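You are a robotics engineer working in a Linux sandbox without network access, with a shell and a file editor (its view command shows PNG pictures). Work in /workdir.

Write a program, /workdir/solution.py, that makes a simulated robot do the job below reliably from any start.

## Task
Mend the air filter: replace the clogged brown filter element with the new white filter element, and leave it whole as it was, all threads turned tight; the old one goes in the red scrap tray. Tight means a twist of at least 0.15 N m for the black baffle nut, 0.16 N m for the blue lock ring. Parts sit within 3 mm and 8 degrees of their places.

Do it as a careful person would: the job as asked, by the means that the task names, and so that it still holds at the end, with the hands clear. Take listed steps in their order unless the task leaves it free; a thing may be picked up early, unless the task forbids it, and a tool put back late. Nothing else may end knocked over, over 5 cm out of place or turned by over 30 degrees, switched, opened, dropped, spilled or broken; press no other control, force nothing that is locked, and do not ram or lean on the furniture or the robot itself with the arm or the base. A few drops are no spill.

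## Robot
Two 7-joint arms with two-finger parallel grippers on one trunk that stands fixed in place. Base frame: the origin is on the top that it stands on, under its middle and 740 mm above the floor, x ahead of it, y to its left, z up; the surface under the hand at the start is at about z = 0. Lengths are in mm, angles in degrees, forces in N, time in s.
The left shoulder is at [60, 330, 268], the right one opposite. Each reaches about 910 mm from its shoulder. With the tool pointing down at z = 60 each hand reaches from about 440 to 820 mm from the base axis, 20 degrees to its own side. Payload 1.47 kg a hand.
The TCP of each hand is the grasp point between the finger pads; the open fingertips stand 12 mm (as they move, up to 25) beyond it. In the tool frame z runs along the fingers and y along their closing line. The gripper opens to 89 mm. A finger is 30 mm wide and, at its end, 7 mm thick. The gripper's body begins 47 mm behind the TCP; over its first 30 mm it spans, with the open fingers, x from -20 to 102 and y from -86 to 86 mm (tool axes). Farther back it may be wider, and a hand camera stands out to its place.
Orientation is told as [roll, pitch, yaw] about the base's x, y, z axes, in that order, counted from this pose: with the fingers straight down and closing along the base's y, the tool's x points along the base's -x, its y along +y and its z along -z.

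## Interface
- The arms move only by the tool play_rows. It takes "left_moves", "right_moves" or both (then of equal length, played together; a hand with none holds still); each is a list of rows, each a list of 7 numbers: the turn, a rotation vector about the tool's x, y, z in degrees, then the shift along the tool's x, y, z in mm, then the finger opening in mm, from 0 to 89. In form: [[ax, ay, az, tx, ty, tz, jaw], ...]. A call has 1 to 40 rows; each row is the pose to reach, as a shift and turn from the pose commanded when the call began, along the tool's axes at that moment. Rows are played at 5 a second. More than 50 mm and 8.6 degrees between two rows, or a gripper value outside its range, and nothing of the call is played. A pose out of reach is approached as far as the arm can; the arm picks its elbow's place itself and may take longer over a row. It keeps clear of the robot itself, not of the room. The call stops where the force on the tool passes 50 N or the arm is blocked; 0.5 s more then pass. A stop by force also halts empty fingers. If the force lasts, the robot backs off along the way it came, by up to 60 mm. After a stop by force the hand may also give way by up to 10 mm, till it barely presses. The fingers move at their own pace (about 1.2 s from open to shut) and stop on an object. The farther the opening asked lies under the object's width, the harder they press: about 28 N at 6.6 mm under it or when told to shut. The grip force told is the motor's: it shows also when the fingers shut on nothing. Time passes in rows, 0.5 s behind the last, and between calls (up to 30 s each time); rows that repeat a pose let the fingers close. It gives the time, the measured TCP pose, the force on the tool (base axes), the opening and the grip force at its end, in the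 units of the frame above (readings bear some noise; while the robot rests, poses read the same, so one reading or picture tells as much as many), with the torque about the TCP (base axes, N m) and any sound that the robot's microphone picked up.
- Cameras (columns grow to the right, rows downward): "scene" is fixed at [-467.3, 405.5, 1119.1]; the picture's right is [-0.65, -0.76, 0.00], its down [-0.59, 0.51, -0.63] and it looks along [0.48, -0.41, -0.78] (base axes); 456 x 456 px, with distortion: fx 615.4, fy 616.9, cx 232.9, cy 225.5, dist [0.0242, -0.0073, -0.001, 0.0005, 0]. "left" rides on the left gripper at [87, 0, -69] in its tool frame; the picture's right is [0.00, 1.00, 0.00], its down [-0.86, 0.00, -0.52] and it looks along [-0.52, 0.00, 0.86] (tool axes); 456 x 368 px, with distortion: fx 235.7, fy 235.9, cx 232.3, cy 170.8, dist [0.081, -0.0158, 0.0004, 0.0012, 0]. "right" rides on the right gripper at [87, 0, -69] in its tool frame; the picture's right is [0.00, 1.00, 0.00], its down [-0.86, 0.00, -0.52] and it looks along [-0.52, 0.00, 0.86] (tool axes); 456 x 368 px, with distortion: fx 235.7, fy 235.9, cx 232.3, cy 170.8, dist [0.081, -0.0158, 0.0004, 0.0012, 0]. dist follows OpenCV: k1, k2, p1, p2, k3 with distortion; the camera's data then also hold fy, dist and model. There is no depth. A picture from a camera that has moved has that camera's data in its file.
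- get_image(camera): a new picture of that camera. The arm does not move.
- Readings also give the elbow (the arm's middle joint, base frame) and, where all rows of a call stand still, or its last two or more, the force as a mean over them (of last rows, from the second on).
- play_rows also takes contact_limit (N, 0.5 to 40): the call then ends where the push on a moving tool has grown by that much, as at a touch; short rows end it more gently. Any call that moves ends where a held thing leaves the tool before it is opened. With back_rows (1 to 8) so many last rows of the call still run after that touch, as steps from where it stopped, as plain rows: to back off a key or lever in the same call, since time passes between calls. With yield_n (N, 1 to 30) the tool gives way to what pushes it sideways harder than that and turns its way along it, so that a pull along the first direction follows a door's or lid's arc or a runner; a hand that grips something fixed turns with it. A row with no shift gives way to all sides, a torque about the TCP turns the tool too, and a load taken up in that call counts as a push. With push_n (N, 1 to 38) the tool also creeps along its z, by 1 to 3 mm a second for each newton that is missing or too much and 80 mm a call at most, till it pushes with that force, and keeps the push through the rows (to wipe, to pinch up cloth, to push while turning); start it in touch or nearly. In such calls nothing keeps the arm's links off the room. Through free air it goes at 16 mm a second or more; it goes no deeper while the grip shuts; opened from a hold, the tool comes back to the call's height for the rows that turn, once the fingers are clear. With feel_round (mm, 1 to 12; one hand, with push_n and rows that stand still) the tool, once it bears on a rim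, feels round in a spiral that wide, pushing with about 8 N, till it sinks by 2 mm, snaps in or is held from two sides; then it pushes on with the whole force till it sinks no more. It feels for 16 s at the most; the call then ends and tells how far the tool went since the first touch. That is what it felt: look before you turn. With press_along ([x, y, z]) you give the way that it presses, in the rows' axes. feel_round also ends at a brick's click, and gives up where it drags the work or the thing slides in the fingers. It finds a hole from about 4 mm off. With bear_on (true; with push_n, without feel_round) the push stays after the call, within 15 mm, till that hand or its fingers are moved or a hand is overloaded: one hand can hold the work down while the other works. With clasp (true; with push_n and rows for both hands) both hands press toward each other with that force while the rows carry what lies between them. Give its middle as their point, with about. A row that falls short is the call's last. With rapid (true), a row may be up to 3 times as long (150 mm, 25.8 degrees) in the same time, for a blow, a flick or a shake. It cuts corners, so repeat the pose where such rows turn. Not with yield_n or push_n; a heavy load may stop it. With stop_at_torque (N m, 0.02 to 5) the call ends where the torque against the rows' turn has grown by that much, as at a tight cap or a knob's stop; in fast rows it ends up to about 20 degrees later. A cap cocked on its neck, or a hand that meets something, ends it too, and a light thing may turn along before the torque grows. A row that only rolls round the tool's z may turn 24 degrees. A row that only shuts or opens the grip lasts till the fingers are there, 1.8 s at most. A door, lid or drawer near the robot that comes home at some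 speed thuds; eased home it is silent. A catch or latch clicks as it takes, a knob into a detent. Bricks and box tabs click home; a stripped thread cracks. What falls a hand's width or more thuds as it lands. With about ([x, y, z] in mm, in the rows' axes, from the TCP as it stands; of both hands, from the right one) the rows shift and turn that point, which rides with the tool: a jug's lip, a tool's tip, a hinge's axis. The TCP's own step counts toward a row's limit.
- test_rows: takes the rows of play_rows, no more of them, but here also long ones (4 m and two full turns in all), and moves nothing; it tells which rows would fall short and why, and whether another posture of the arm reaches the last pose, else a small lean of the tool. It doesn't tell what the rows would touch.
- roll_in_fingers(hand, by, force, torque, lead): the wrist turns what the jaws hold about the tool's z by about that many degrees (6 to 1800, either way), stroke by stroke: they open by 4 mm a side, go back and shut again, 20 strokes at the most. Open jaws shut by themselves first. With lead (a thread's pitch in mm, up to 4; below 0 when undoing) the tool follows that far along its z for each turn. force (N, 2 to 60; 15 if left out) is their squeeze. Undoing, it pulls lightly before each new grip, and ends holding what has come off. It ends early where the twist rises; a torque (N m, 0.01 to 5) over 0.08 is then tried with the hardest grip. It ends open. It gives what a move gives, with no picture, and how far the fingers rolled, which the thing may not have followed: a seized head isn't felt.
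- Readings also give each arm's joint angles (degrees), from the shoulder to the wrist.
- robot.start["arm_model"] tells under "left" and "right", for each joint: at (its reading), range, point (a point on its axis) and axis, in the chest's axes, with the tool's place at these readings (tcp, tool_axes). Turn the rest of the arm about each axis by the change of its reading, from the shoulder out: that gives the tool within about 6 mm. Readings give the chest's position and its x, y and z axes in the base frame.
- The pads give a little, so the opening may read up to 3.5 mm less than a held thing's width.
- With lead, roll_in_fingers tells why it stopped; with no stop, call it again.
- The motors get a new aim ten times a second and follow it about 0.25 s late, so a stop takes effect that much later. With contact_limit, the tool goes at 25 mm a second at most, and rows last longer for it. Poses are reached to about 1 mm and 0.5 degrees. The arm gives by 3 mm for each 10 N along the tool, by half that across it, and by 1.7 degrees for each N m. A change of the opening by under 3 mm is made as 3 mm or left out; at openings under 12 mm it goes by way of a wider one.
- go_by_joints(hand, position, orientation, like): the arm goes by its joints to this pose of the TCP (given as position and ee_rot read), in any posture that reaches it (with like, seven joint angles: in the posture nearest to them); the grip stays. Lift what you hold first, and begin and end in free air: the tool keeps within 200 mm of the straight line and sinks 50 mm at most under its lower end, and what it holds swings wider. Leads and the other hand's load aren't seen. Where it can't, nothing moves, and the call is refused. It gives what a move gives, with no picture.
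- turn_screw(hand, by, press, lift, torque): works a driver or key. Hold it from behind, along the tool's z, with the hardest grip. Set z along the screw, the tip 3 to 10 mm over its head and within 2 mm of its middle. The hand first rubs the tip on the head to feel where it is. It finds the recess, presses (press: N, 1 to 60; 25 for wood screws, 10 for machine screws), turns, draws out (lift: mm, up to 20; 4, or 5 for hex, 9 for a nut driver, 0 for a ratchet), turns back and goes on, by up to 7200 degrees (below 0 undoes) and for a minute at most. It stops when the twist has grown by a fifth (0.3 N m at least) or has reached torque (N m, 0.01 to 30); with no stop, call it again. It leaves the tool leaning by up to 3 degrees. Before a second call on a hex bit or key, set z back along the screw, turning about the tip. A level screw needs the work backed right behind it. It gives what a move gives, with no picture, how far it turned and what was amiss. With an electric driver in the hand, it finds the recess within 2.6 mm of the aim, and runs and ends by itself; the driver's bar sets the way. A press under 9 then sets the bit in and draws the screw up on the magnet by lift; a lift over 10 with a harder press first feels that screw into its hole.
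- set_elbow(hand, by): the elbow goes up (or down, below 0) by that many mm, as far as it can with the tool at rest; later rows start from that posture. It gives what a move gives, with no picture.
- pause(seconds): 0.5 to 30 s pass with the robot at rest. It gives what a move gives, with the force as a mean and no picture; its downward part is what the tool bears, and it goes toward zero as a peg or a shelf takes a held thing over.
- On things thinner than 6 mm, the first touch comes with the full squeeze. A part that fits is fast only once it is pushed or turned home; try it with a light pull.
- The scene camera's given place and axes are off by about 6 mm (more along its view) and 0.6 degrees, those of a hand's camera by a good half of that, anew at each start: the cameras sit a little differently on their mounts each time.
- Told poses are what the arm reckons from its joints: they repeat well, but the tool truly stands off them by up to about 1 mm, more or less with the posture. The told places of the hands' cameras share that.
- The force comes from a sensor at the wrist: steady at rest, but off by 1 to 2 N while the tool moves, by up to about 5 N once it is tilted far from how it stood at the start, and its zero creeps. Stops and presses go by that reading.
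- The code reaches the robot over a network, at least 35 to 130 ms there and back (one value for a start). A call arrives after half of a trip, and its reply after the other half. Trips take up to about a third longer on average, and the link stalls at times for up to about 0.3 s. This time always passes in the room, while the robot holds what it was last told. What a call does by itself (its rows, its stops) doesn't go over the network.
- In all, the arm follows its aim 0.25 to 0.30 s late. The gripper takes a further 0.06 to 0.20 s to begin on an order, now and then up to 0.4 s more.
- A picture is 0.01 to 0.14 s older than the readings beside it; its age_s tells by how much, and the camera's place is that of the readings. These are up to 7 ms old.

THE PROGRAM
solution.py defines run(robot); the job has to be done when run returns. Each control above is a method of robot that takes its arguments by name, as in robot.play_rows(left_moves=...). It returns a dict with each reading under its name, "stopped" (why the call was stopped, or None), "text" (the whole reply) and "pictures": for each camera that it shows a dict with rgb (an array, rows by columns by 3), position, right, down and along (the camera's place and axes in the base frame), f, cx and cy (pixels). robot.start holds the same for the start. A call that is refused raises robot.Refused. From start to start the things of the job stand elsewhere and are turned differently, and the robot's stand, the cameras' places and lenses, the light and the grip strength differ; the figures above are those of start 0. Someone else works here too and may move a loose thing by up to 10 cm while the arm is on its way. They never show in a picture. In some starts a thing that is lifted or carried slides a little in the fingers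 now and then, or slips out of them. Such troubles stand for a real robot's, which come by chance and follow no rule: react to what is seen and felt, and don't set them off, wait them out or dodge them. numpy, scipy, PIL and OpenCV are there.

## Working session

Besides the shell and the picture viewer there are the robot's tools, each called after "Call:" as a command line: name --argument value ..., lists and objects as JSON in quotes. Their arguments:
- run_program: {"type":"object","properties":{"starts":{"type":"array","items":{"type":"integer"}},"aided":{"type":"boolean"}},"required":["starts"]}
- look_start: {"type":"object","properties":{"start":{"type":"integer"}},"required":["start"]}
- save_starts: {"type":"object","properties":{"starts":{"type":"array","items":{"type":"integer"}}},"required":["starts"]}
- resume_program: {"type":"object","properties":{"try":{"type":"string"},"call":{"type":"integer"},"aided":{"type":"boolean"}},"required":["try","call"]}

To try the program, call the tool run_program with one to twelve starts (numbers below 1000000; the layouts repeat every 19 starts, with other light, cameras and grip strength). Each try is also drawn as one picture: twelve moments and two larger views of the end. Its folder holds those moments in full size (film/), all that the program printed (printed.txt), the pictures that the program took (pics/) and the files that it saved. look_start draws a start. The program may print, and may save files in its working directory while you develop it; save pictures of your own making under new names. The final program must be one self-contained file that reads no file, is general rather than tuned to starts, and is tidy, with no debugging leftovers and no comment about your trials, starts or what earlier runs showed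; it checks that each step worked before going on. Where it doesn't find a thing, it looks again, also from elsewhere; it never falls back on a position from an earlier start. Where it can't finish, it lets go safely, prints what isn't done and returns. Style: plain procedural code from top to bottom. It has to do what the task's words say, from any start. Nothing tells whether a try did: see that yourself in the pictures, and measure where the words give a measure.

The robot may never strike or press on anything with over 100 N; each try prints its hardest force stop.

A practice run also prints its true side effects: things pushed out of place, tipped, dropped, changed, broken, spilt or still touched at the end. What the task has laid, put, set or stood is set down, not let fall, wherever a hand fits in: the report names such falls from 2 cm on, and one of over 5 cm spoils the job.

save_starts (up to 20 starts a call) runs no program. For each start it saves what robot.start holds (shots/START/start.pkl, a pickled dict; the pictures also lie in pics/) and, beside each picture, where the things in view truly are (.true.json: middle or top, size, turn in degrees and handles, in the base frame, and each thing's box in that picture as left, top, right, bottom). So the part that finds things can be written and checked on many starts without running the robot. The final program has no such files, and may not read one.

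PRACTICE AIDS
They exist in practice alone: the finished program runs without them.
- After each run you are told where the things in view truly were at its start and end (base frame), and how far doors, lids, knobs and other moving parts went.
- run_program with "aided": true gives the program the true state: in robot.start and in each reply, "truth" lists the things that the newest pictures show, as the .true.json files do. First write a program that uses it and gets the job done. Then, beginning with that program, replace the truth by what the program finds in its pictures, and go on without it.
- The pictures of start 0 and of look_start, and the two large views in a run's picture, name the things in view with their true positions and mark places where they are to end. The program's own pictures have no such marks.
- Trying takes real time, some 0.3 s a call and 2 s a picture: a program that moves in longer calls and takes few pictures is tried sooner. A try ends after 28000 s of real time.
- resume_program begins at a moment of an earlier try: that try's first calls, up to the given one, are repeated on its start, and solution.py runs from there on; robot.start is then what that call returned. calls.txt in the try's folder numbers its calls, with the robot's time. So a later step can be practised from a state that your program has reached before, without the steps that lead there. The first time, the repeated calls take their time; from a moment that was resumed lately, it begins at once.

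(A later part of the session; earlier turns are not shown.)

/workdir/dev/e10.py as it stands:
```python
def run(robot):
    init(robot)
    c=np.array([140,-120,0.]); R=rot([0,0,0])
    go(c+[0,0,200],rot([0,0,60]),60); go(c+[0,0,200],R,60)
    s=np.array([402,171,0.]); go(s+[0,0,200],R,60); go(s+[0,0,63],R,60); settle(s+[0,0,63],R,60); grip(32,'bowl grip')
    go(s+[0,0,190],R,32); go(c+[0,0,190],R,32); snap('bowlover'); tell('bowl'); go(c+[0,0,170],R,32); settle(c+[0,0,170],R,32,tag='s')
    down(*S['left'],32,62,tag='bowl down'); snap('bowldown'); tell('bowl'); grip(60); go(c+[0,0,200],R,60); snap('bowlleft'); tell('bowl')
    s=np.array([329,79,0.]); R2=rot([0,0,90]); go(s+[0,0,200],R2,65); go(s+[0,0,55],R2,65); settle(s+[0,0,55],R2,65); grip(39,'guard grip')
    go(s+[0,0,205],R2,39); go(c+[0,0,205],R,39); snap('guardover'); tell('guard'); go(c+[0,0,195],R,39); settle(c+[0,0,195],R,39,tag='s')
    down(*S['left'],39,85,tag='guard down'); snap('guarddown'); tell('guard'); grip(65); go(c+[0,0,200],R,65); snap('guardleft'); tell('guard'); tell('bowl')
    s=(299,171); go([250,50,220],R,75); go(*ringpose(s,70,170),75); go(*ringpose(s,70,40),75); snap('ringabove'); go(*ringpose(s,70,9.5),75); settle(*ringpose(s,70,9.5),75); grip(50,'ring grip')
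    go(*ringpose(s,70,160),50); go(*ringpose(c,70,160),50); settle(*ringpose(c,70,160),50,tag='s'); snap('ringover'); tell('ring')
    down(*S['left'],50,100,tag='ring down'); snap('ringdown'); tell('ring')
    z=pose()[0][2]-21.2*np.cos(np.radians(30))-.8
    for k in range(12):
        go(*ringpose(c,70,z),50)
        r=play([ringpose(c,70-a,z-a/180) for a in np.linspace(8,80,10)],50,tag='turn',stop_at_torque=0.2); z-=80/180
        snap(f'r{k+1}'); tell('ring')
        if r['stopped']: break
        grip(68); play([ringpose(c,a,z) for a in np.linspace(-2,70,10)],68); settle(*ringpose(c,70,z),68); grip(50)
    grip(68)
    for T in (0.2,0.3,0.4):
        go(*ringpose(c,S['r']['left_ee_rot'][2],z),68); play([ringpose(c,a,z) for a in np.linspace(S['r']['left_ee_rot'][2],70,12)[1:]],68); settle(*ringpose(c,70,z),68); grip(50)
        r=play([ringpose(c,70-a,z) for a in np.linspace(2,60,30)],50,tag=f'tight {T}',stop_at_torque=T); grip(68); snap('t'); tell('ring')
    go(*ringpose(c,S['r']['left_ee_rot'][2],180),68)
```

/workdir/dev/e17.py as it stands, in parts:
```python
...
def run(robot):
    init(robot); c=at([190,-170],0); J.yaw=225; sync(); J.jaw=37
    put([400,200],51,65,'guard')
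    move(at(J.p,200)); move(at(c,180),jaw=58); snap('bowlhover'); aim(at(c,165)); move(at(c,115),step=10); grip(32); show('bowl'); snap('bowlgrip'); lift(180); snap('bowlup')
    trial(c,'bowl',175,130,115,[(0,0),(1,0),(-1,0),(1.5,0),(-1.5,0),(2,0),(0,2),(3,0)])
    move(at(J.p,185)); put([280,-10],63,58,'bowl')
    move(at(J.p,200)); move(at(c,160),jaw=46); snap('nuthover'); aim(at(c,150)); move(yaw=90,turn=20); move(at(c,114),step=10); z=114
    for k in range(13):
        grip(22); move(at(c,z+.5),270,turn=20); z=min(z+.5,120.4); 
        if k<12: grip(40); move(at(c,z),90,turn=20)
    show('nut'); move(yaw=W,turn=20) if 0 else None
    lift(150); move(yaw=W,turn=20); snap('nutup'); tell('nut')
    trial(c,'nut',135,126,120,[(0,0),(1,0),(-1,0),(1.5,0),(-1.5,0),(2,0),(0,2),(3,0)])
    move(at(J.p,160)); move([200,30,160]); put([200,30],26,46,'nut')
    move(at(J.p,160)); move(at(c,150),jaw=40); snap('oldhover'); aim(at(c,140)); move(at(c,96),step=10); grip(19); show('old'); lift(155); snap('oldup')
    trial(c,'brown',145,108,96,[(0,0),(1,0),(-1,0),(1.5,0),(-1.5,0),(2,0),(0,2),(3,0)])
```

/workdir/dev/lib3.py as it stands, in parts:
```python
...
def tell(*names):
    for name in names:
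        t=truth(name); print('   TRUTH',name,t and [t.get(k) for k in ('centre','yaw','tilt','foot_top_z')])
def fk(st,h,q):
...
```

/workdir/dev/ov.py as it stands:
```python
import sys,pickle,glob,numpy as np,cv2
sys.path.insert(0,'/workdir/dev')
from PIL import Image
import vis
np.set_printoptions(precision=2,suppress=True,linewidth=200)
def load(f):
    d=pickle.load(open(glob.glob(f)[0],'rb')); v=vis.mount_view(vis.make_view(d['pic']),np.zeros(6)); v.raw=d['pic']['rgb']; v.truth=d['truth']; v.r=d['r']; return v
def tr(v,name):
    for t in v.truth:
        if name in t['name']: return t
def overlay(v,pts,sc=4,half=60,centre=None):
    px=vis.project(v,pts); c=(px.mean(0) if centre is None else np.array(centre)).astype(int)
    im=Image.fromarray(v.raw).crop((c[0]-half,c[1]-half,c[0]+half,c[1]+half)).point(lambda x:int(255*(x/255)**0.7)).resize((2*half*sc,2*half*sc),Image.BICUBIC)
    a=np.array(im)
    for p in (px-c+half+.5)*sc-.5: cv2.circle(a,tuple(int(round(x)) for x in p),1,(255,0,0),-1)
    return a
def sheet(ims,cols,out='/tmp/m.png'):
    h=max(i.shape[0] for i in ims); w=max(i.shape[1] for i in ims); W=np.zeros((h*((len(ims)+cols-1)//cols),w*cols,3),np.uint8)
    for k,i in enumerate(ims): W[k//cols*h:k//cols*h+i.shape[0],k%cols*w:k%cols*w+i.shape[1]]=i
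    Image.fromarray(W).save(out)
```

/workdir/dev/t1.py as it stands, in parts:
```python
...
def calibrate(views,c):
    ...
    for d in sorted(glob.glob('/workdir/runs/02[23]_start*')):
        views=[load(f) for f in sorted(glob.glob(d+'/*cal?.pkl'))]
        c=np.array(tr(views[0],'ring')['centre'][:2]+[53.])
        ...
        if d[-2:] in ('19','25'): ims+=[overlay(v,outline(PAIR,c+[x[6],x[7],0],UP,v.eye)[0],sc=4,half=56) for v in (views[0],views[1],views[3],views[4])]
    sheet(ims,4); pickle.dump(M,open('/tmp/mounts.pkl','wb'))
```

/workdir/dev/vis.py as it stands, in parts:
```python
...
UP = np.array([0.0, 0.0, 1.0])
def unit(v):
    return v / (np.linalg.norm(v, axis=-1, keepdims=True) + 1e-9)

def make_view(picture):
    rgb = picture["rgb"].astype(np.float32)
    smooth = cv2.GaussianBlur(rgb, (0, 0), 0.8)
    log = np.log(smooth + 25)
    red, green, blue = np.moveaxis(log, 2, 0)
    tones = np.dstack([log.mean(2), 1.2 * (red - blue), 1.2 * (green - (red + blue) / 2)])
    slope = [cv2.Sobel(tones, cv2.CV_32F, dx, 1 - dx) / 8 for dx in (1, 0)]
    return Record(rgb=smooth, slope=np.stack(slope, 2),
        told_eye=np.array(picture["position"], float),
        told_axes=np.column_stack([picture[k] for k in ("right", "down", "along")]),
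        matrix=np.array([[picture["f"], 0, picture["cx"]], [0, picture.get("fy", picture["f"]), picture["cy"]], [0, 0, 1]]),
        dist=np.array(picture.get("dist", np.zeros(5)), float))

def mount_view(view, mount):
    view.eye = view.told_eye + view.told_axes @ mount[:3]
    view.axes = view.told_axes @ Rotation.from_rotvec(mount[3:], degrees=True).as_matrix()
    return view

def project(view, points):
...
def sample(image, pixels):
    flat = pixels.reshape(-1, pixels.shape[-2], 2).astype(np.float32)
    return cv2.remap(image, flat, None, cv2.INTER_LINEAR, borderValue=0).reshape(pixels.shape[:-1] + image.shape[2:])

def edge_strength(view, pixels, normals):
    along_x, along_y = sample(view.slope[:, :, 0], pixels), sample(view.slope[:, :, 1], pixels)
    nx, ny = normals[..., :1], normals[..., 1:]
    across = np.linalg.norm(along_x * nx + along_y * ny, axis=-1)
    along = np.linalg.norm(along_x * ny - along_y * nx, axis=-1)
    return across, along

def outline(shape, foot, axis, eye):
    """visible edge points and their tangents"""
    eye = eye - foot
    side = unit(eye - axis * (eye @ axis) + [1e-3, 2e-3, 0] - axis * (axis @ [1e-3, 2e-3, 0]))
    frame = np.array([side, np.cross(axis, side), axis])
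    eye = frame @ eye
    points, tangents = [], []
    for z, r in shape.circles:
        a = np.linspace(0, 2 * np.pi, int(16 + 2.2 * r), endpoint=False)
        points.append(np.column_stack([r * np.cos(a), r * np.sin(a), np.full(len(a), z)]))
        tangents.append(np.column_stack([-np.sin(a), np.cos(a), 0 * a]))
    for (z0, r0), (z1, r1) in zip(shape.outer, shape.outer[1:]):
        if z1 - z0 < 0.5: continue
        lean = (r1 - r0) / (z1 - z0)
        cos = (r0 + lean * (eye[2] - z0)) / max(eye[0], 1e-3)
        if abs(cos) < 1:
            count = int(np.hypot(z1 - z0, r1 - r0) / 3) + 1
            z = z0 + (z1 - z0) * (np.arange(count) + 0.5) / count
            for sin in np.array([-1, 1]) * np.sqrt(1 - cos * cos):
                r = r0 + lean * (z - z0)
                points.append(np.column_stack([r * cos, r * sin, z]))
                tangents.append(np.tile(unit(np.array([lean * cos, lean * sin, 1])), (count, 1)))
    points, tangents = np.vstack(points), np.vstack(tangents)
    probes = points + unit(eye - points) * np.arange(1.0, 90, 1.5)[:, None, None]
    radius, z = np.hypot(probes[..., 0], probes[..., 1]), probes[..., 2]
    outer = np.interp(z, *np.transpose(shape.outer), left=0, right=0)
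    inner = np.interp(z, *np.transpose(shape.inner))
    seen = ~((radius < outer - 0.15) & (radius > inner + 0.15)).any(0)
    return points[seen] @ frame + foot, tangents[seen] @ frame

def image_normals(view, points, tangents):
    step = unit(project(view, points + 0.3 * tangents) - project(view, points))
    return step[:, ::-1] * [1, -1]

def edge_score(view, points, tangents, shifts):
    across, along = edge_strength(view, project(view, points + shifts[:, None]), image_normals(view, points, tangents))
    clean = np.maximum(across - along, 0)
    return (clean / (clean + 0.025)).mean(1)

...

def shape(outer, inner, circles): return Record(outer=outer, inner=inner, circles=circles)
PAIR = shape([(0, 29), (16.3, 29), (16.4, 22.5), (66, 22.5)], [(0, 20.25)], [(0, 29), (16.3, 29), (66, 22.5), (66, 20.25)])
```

```bash
cd /workdir/dev; cat > t3.py <<'E'
from ov import *
from vis import *
from t1 import calibrate
M=pickle.load(open('/tmp/mounts.pkl','rb'))
for d in ('/workdir/runs/024_start3','/workdir/runs/024_start0'):
    views=[load(f) for f in sorted(glob.glob(d+'/*cal?.pkl'))]; c=np.array(tr(views[0],'ring')['centre'][:2]+[53.])
    x,r,sc=calibrate(views,c); M[d]=x; print(x,r,sc)
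pickle.dump(M,open('/tmp/mounts.pkl','wb'))
m=M['/workdir/runs/024_start3']
BOWL=shape([(0,21),(3,21),(3.1,19.4),(62,19.4),(67,17),(71,12),(74,4.5),(86,4.5)],[(0,99)],[(0,21),(86,4.5)])
NUT=shape([(0,15),(10,15),(13,9),(14.5,0)],[(0,0)],[(0,15),(10,15)])
EL=shape([(0,12.2),(36,12.2)],[(0,6.5)],[(0,12.2),(36,12.2),(36,6.5)])
ims=[]
for f,name,sh,half in (('bowlover','bowl',BOWL,90),('bowlleft','bowl',BOWL,60),('nutleft','bowl',BOWL,90),('nutover','nut',NUT,45),('nutleft','nut',NUT,30),('nutup','nut',NUT,45),('oldup','brown',EL,45),('oldup','white',EL,36)):
    v=mount_view(load('/workdir/runs/021_start3/*'+f+'.pkl'),m[:6]); t=tr(v,name); c=np.array(t['centre'][:2]+[t['foot_top_z'][0]])+[m[6],m[7],0]
    pts,tan=outline(sh,c,UP,v.eye); g=np.arange(-2,2.1,.25); s=np.array([(x,y,0) for x in g for y in g]); sc=edge_score(v,pts,tan,s); print(f,name,s[sc.argmax()],sc.max())
    ims.append(overlay(v,pts+s[sc.argmax()],sc=int(225/half),half=half))
sheet(ims,4)
E
python t3.py
```

```text
[ 0.73  0.85 -4.96 -0.3  -0.4  -0.19  0.18  0.72] 0.3697764168852025 [0.77 0.83 0.81 0.75 0.73 0.8 ]
[-1.66  0.2  -9.41 -0.12  0.13 -0.05 -0.39  0.2 ] 0.34604718459583966 [0.78 0.84 0.82 0.75 0.75 0.78]
bowlover bowl [ 0.25 -0.5   0.  ] 0.46127721731964116
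bowlleft bowl [0.75 0.25 0.  ] 0.5610018657422187
nutleft bowl [0.75 1.   0.  ] 0.44038960474699446
nutover nut [-0.5 -1.   0. ] 0.4805127961305981
nutleft nut [-0.5  -0.75  0.  ] 0.7714412992745293
nutup nut [-1.5  -1.75  0.  ] 0.5982955147863238
oldup brown [-0.25 -0.25  0.  ] 0.8084051291434335
oldup white [-0.25 -0.25  0.  ] 0.7033258268865608
```

View /tmp/m.png

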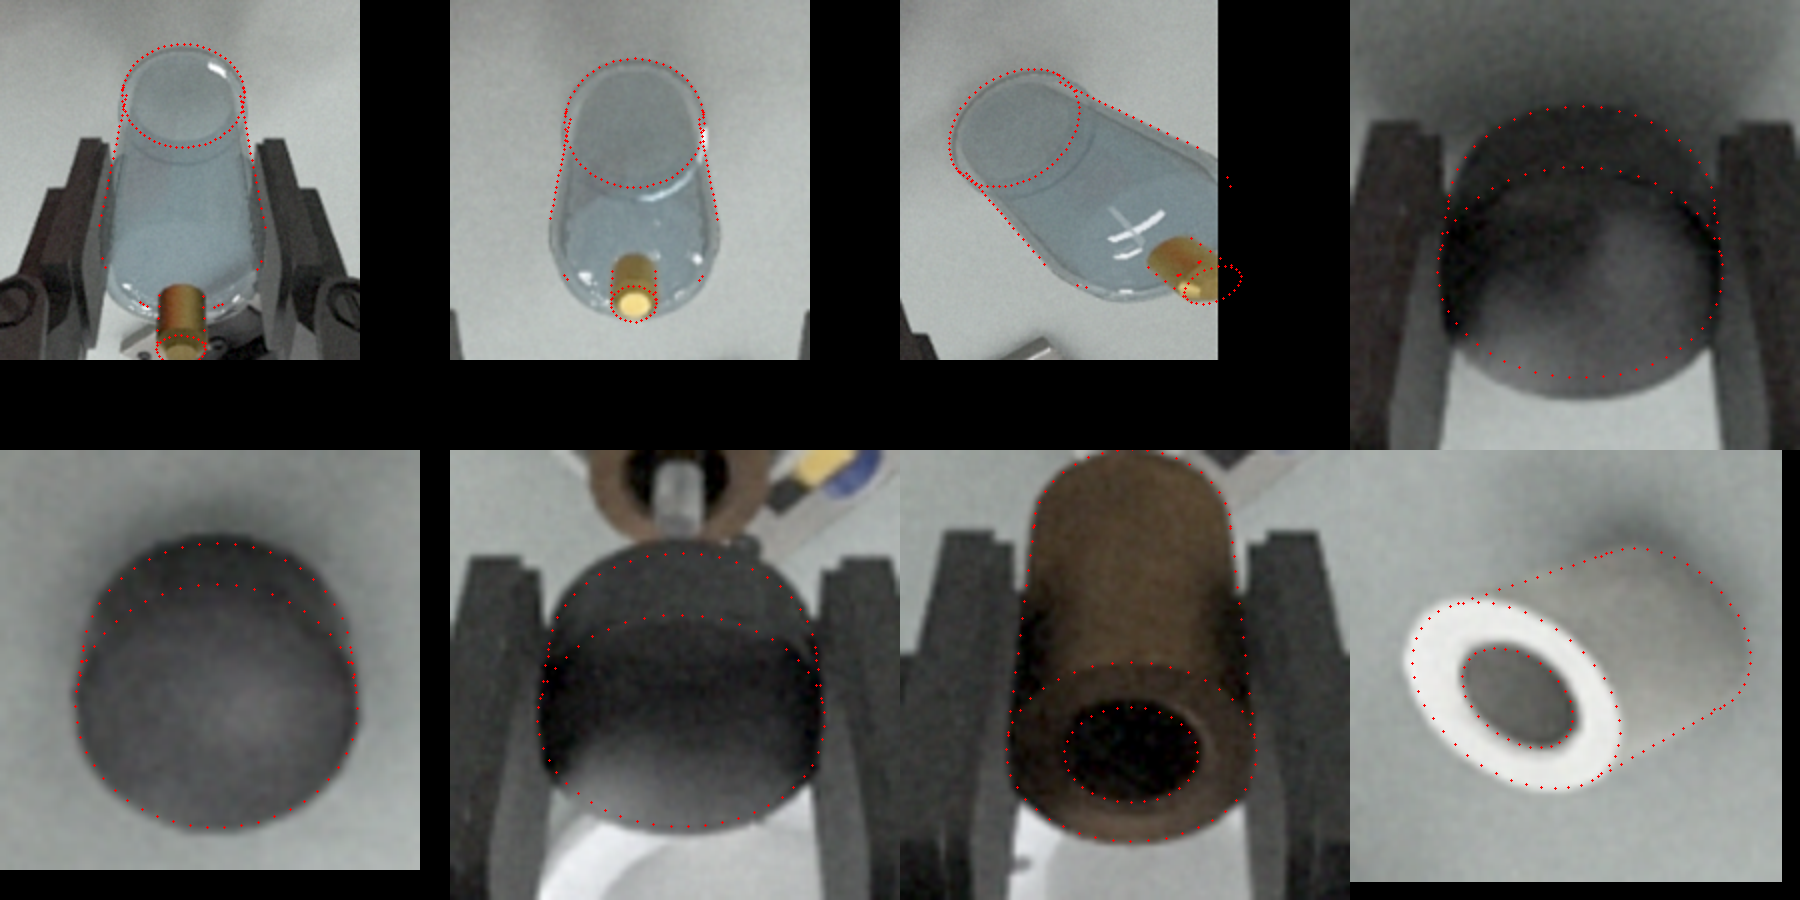

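```bash
cd /workdir/dev; python - <<'E'
s=open('vis.py').read()
a=s.index('def make_view'); b=s.index('def mount_view')
s=s[:a]+'''def make_view(picture):
    rgb = cv2.GaussianBlur(picture["rgb"].astype(np.float32), (0, 0), 0.8)
    level = cv2.GaussianBlur(rgb, (0, 0), 4) + 25
    mix = np.float32([[1 / 3, 1.2, -0.6], [1 / 3, 0, 1.2], [1 / 3, -1.2, -0.6]])
    slopes = [cv2.Sobel(rgb, cv2.CV_32F, dx, 1 - dx) / 8 / level @ mix for dx in (1, 0)]
    return Record(rgb=rgb, slopes=slopes,
        told_eye=np.array(picture["position"], float),
        told_axes=np.column_stack([picture[k] for k in ("right", "down", "along")]),
        matrix=np.array([[picture["f"], 0, picture["cx"]], [0, picture.get("fy", picture["f"]), picture["cy"]], [0, 0, 1]]),
        dist=np.array(picture.get("dist", np.zeros(5)), float))

'''+s[b:]
s=s.replace("sample(view.slope[:, :, 0], pixels), sample(view.slope[:, :, 1], pixels)","(sample(slope, pixels) for slope in view.slopes)")
a=s.index('def outline'); b=s.index('def image_normals')
s=s[:a]+'''def outline(profile, foot, axis, eye):
    """Points and tangents of the edges that a turned part shows to the eye."""
    eye = eye - foot + [0.01, 0.02, 0.03]
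    side = unit(eye - axis * (eye @ axis))
    frame = np.array([side, np.cross(axis, side), axis])
    eye = frame @ eye
    corners = np.array(profile, float)
    runs = np.roll(corners, -1, 0) - corners
    normals = unit(runs)[:, ::-1] * [1, -1]
    points, tangents = [], []
    for (r, z), run, normal, before in zip(corners, runs, normals, np.roll(normals, 1, 0)):
        turn = np.linspace(0, 2 * np.pi, int(12 + 2.4 * r), endpoint=False)
        cos, sin = np.cos(turn), np.sin(turn)
        facing = [n[0] * (eye[0] * cos - r) + n[1] * (eye[2] - z) > 0 for n in (normal, before)]
        keep = (facing[0] | facing[1] if normal @ before < 0.5 else facing[0] ^ facing[1]) & (r > 0)
        points.append(np.column_stack([r * cos, r * sin, z + 0 * cos])[keep])
        tangents.append(np.column_stack([-sin, cos, 0 * cos])[keep])
        cos = (r - normal[1] * (eye[2] - z) / max(normal[0], 1e-6)) / eye[0]
        if normal[0] > 0 and abs(cos) < 1:
            count = int(np.hypot(*run) / 2.5) + 1
            rs, zs = ([r, z] + run * (np.arange(count)[:, None] + 0.5) / count).T
            for sin in np.sqrt(1 - cos * cos) * np.array([-1, 1]):
                points.append(np.column_stack([rs * cos, rs * sin, zs]))
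                tangents.append(np.tile(unit(np.array([run[0] * cos, run[0] * sin, run[1]])), (count, 1)))
    points, tangents = np.vstack(points), np.vstack(tangents)
    section = cv2.fillPoly(np.zeros((700, 200), np.uint8), [np.int32(np.round(corners * 5 + [0, 100]))], 1)
    section = cv2.erode(section, np.ones((3, 3), np.uint8))
    rays = points + unit(eye - points) * np.arange(1.0, 90, 1.0)[:, None, None]
    hidden = sample(section, np.dstack([np.hypot(rays[..., 0], rays[..., 1]) * 5, rays[..., 2] * 5 + 100])).any(0)
    return points[~hidden] @ frame + foot, tangents[~hidden] @ frame

'''+s[b:]
a=s.index('def shape')
s=s[:a]+'''PAIR=[(25.5,0),(29,0),(29,16.3),(22.5,16.3),(22.5,66),(20.25,66),(20.25,8),(25.5,8)]
'''
open('vis.py','w').write(s)
E
cat > t4.py <<'E'
from ov import *
from vis import *
import t1
from scipy.optimize import minimize
def calall():
    M={}; D=[]
    for d in sorted(glob.glob('/workdir/runs/02[234]_start*')):
        views=[load(f) for f in sorted(glob.glob(d+'/*cal?.pkl'))]; c=np.array(tr(views[0],'ring')['centre'][:2]+[53.])
        x,r,sc=t1.calibrate(views,c); M[d]=x; D+=[(v,c+[x[6],x[7],0]) for v in views]
    X=np.array(list(M.values())); print(X.mean(0),X.std(0),r); pickle.dump(M,open('/tmp/mounts.pkl','wb')); return D
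D=calall()
def prof(q): return [(25.5,q[0]),(q[1],q[0]),(q[1],q[2]),(q[3],q[2]),(q[4],q[5]),(q[6],q[5]),(q[6],8),(25.5,8)]
q=np.array([0,29,16.3,22.5,22.5,66,20.25])
def sc(q): return np.mean([edge_score(v,*outline(prof(q),c,UP,v.eye),np.zeros((1,3)))[0] for v,c in D[::2]])
for i in range(7):
    ds=np.arange(-1,1.01,.25); s=[sc(q+np.eye(7)[i]*d) for d in ds]; print(i,q[i],np.round(np.array(s)*1000).astype(int))
E
python t4.py
```

```text
[-0.47 -0.23 -0.94 -0.2   0.12 -0.1  -0.16  0.06] [2.   1.82 3.25 0.29 0.34 0.3  0.56 0.49] 0.34240078076133806
0 0.0 [738 738 739 741 741 741 741 742 742]
1 29.0 [725 733 737 741 741 739 733 730 723]
2 16.3 [743 742 742 742 741 740 740 739 738]
3 22.5 [733 735 737 740 741 742 742 741 738]
4 22.5 [714 715 730 739 741 739 733 723 717]
5 66.0 [741 742 742 742 741 740 739 736 733]
6 20.25 [717 730 736 740 741 738 731 718 694]
```

```bash
cd /workdir/dev; cat > t5.py <<'E'
from ov import *
from vis import *
M=pickle.load(open('/tmp/mounts.pkl','rb'))
m3=M['/workdir/runs/024_start3']; m0=M['/workdir/runs/024_start0']; print(m3,m0)
def bowl(q):
    a=np.radians(np.arange(0,76,15))
    return [(17.5,0),(q[0],0),(q[0],q[1]),(q[2],q[1]+1.6)]+[(q[2]*np.cos(t),q[3]+(q[4]-q[3])*np.sin(t)) for t in a]+[(q[5],q[4]-.3),(q[5],q[6]),(q[7],q[8]),(0,q[8]),(0,70),(17.5,58)]
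def nut(q): return [(3,0),(q[0],0),(q[1],q[2]),(0,q[3]),(0,10),(3,10)]
def el(q): return [(q[1],0),(q[0],0),(q[0],q[2]),(q[1],q[2])]
R='/workdir/runs/'
sets={'bowl':(bowl,[21,3,19.4,63,74.5,4.5,84,3,86],[(R+'021*/*'+f+'.pkl',m3,'bowl') for f in ('bowlover','bowlleft','nutleft','bowlhover','bowlup')]+[(R+'006*/'+f+'.pkl',m0,'bowl') for f in ('bowlup','bowldown','bowlleft')]),
 'nut':(nut,[15,15,12,14.5],[(R+'021*/*'+f+'.pkl',m3,'nut') for f in ('nutover','nutleft','nutup','nuthover')]+[(R+'008*/'+f+'.pkl',m0,'nut') for f in ('nutup','nutdown','nutleft')]),
 'el':(el,[12.4,7,36],[(R+'021*/*oldup.pkl',m3,'brown'),(R+'021*/*oldup.pkl',m3,'white'),(R+'021*/*nutleft.pkl',m3,'white'),(R+'021*/*bowlup.pkl',m3,'white'),(R+'009*/newover.pkl',m0,'white'),(R+'009*/newabove.pkl',m0,'white'),(R+'008*/oldup.pkl',m0,'brown')])}
g=np.arange(-2,2.1,.25); s=np.array([(x,y,z) for x in g for y in g for z in (-.5,0,.5)])
ims=[]
for k,(fn,q,fs) in sets.items():
    q=np.array(q,float); D=[]
    for f,m,name in fs:
        v=mount_view(load(f),m[:6]); t=tr(v,name); D.append((v,np.array(t['centre'][:2]+[t['foot_top_z'][0]])+[m[6],m[7],0]))
    def best(q):
        S=[edge_score(v,*outline(fn(q),c,UP,v.eye),s) for v,c in D]; return np.mean([x.max() for x in S]),[(s[x.argmax()],x.max()) for x in S]
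    b=best(q)[0]
    for st in (1,.5,.25):
        for rep in range(2):
            for i in range(len(q)):
                for d in (st,-st):
                    q2=q.copy(); q2[i]+=d; b2=best(q2)[0]
                    if b2>b+.001: q,b=q2,b2
    print(k,q,b); B=best(q)[1]; print(B)
    for (v,c),(sh,_) in list(zip(D,B))[:4]:
        pts=outline(fn(q),c+sh,UP,v.eye)[0]; half=int(np.ptp(project(v,pts),axis=0).max()*.55+3); a=overlay(v,pts,sc=max(2,int(300/half)),half=half,centre=(project(v,pts).max(0)+project(v,pts).min(0))/2); ims.append(cv2.resize(a,(440,440),interpolation=cv2.INTER_AREA))
sheet(ims,4)
E
python t5.py
```

```text
[ 0.44  0.59 -4.46 -0.38 -0.32 -0.16  0.22  0.78] [-1.91  0.17 -8.73 -0.13  0.21 -0.05 -0.36  0.25]
bowl [22.    6.   19.4  62.   75.    5.25 83.    2.5  86.  ] 0.669167027932837
[(array([-1.25, -1.75, -0.5 ]), np.float64(0.6481275000182225)), (array([ 0. , -0.5,  0.5]), np.float64(0.7254520051499926)), (array([ 0.75, -0.5 ,  0.5 ]), np.float64(0.6188522892261549)), (array([-1.25, -1.  , -0.5 ]), np.float64(0.7318958814345646)), (array([-2. , -1.5, -0.5]), np.float64(0.6116287094015613)), (array([2., 0., 0.]), np.float64(0.6597850330398904)), (array([ 1.25,  0.  , -0.5 ]), np.float64(0.6465007472548167)), (array([ 0.75, -0.75,  0.5 ]), np.float64(0.7110940579374927))]
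nut [15.  15.  12.  14.5] 0.7319848753808055
[(array([ 0. , -0.5,  0.5]), np.float64(0.6499405525687)), (array([0. , 0. , 0.5]), np.float64(0.7767750950293617)), (array([-0.25, -0.25,  0.5 ]), np.float64(0.7055267455508551)), (array([-0.75, -0.5 , -0.5 ]), np.float64(0.6918525564157729)), (array([-1.25,  0.  , -0.5 ]), np.float64(0.7720246561889414)), (array([0.5, 0. , 0. ]), np.float64(0.7071923120030545)), (array([1.  , 0.25, 0.5 ]), np.float64(0.820582209908952))]
el [12.4  7.  35.5] 0.6997361973120102
[(array([-0.75, -0.75, -0.5 ]), np.float64(0.7928420844886056)), (array([ 0.  , -0.75,  0.5 ]), np.float64(0.7061267968250317)), (array([0.25, 0.  , 0.5 ]), np.float64(0.7788682475558474)), (array([ 0. , -0.5,  0.5]), np.float64(0.6880748276390016)), (array([-0.25,  0.  ,  0.  ]), np.float64(0.5738389903173942)), (array([-0.5 ,  0.25,  0.5 ]), np.float64(0.6512259242896603)), (array([-0.25,  0.25, -0.5 ]), np.float64(0.7071765100685314))]
```

View /tmp/m.png

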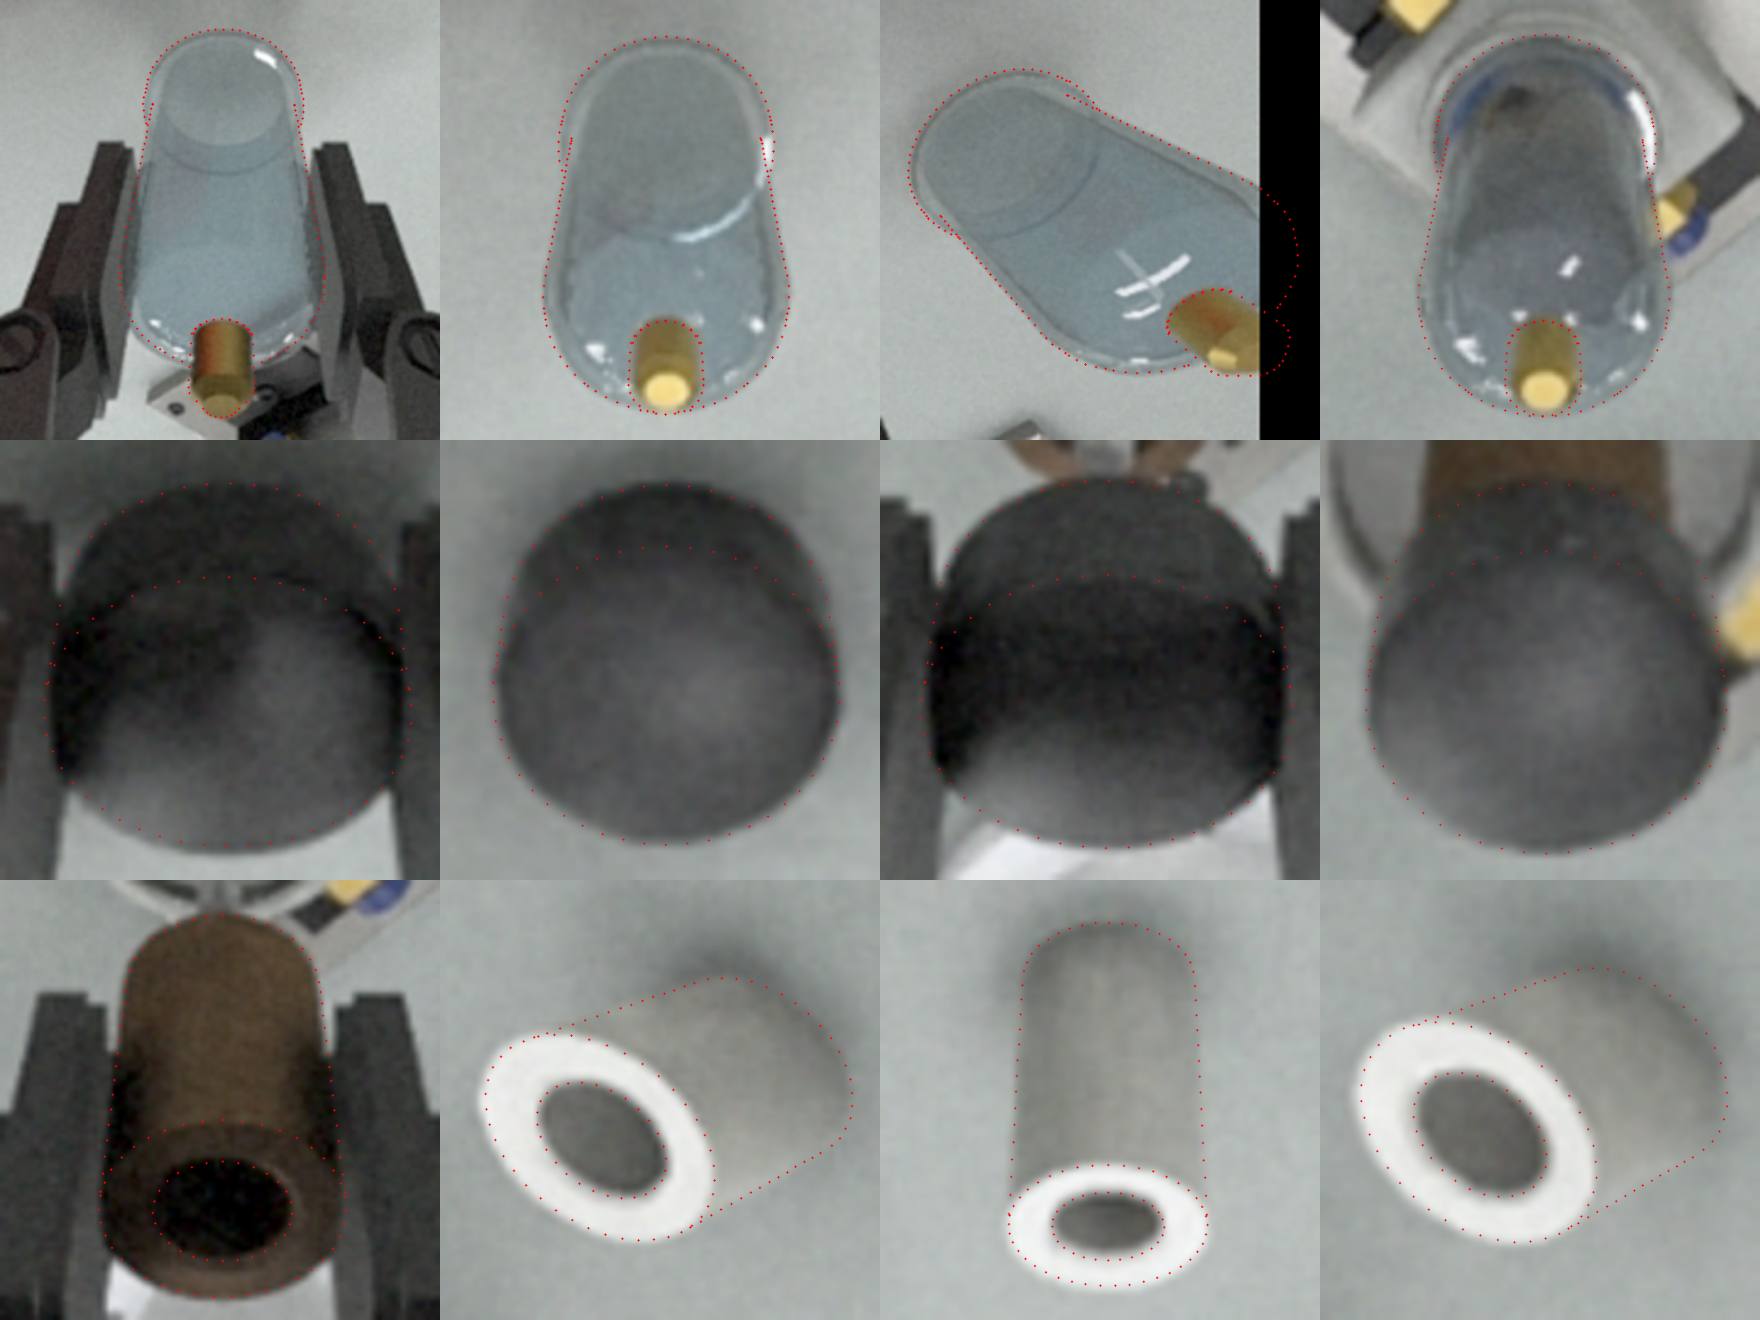

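```bash
cd /workdir/dev; cat > t6.py <<'E'
from ov import *
from vis import *
M=pickle.load(open('/tmp/mounts.pkl','rb'))
def bare_table(v):
    slope=np.linalg.norm(cv2.GaussianBlur(np.dstack(v.slopes),(0,0),1.0),axis=2)
    smooth=(slope<max(0.011,2.5*np.median(slope))).astype(np.uint8)
    k=cv2.getStructuringElement(cv2.MORPH_ELLIPSE,(9,9))
    n,lab,st,_=cv2.connectedComponentsWithStats(cv2.erode(smooth,k))
    return cv2.dilate((lab==1+st[1:,4].argmax()).astype(np.uint8),cv2.getStructuringElement(cv2.MORPH_ELLIPSE,(13,13)))
def tones(v):
    b=bare_table(v).astype(np.float32); w=cv2.GaussianBlur(b,(0,0),20)[...,None]
    ground=(cv2.GaussianBlur(v.rgb*b[...,None],(0,0),20)+.01*np.median(v.rgb[b>0],0))/(w+.01)
    t=np.log((v.rgb+10)/(ground+10)); return (t@np.array([[1/3,1,-.5],[1/3,0,1],[1/3,-1,-.5]])).astype(np.float32)
a=np.linspace(0,6.28,12,endpoint=False); C=np.column_stack([np.cos(a),np.sin(a),0*a])
out={k:[] for k in ('white','tray','ring','knob')}
for d in sorted(M):
    for f in ('survey0','survey1'):
        v=mount_view(load(d+f'/*{f}.pkl'),M[d][:6]); T=tones(v)
        for k,name,r,z in (('white','white',9.7,36),('tray','tray',30,4),('ring','ring',28,62),('knob','ring',1,137)):
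            t=tr(v,name)
            if t:
                px=project(v,np.array(t['centre'][:2]+[z])+C*r)
                if px.min()>3 and px[:,0].max()<452 and px[:,1].max()<205:
                    s=sample(T,px); out[k].append(s[s[:,1].argsort()[1]] if k=='ring' else np.median(s,0))
for k,o in out.items(): print(k,len(o),np.min(o,0),np.median(o,0),np.max(o,0))
for f,name,r,z,m in (('021*/*nutleft','nut',8,13,'3'),('008*/nutleft','nut',8,13,'0'),('021*/*oldhover','brown',9.7,88,'3'),('008*/oldleft','brown',9.7,40,'0'),('021*/*bowlleft','bowl',12,70,'3'),('006*/bowlleft','bowl',12,70,'0'),('021*/*bowlleft','bowl',3,82,'3')):
    v=mount_view(load('/workdir/runs/'+f+'.pkl'),M['/workdir/runs/024_start'+m][:6]); t=tr(v,name); s=sample(tones(v),project(v,np.array(t['centre'][:2]+[z])+C*r)); print(f,s.min(0),np.median(s,0),s.max(0))
E
python t6.py
```

```text
white 37 [ 0.19 -0.05 -0.03] [ 0.29  0.02 -0.02] [ 0.36  0.08 -0.01]
tray 20 [-0.71  0.6  -0.6 ] [-0.52  1.   -0.5 ] [-0.19  1.29 -0.33]
ring 42 [-1.14 -0.88 -0.11] [-0.57 -0.53 -0.09] [-0.24 -0.23 -0.07]
knob 37 [-0.63  0.03 -0.  ] [0.18 0.45 0.11] [0.4  0.79 0.17]
021*/*nutleft [-0.93 -0.02 -0.05] [-0.86 -0.   -0.03] [-0.77  0.03 -0.02]
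008*/nutleft [-1.14 -0.02 -0.05] [-0.97 -0.01 -0.04] [-0.42  0.01 -0.02]
021*/*oldhover [-0.75  0.2  -0.05] [-0.72  0.47 -0.03] [-0.19  0.52  0.  ]
008*/oldleft [-0.63  0.43 -0.04] [-0.57  0.49 -0.03] [-0.53  0.54 -0.02]
021*/*bowlleft [-0.39 -0.18 -0.01] [-0.33 -0.14  0.02] [0.12 0.65 0.16]
006*/bowlleft [-0.8  -0.14 -0.01] [-0.28 -0.12  0.01] [-0.14  0.52  0.12]
021*/*bowlleft [-0.83  0.66  0.16] [-0.48  0.83  0.21] [0.06 0.95 0.25]
```

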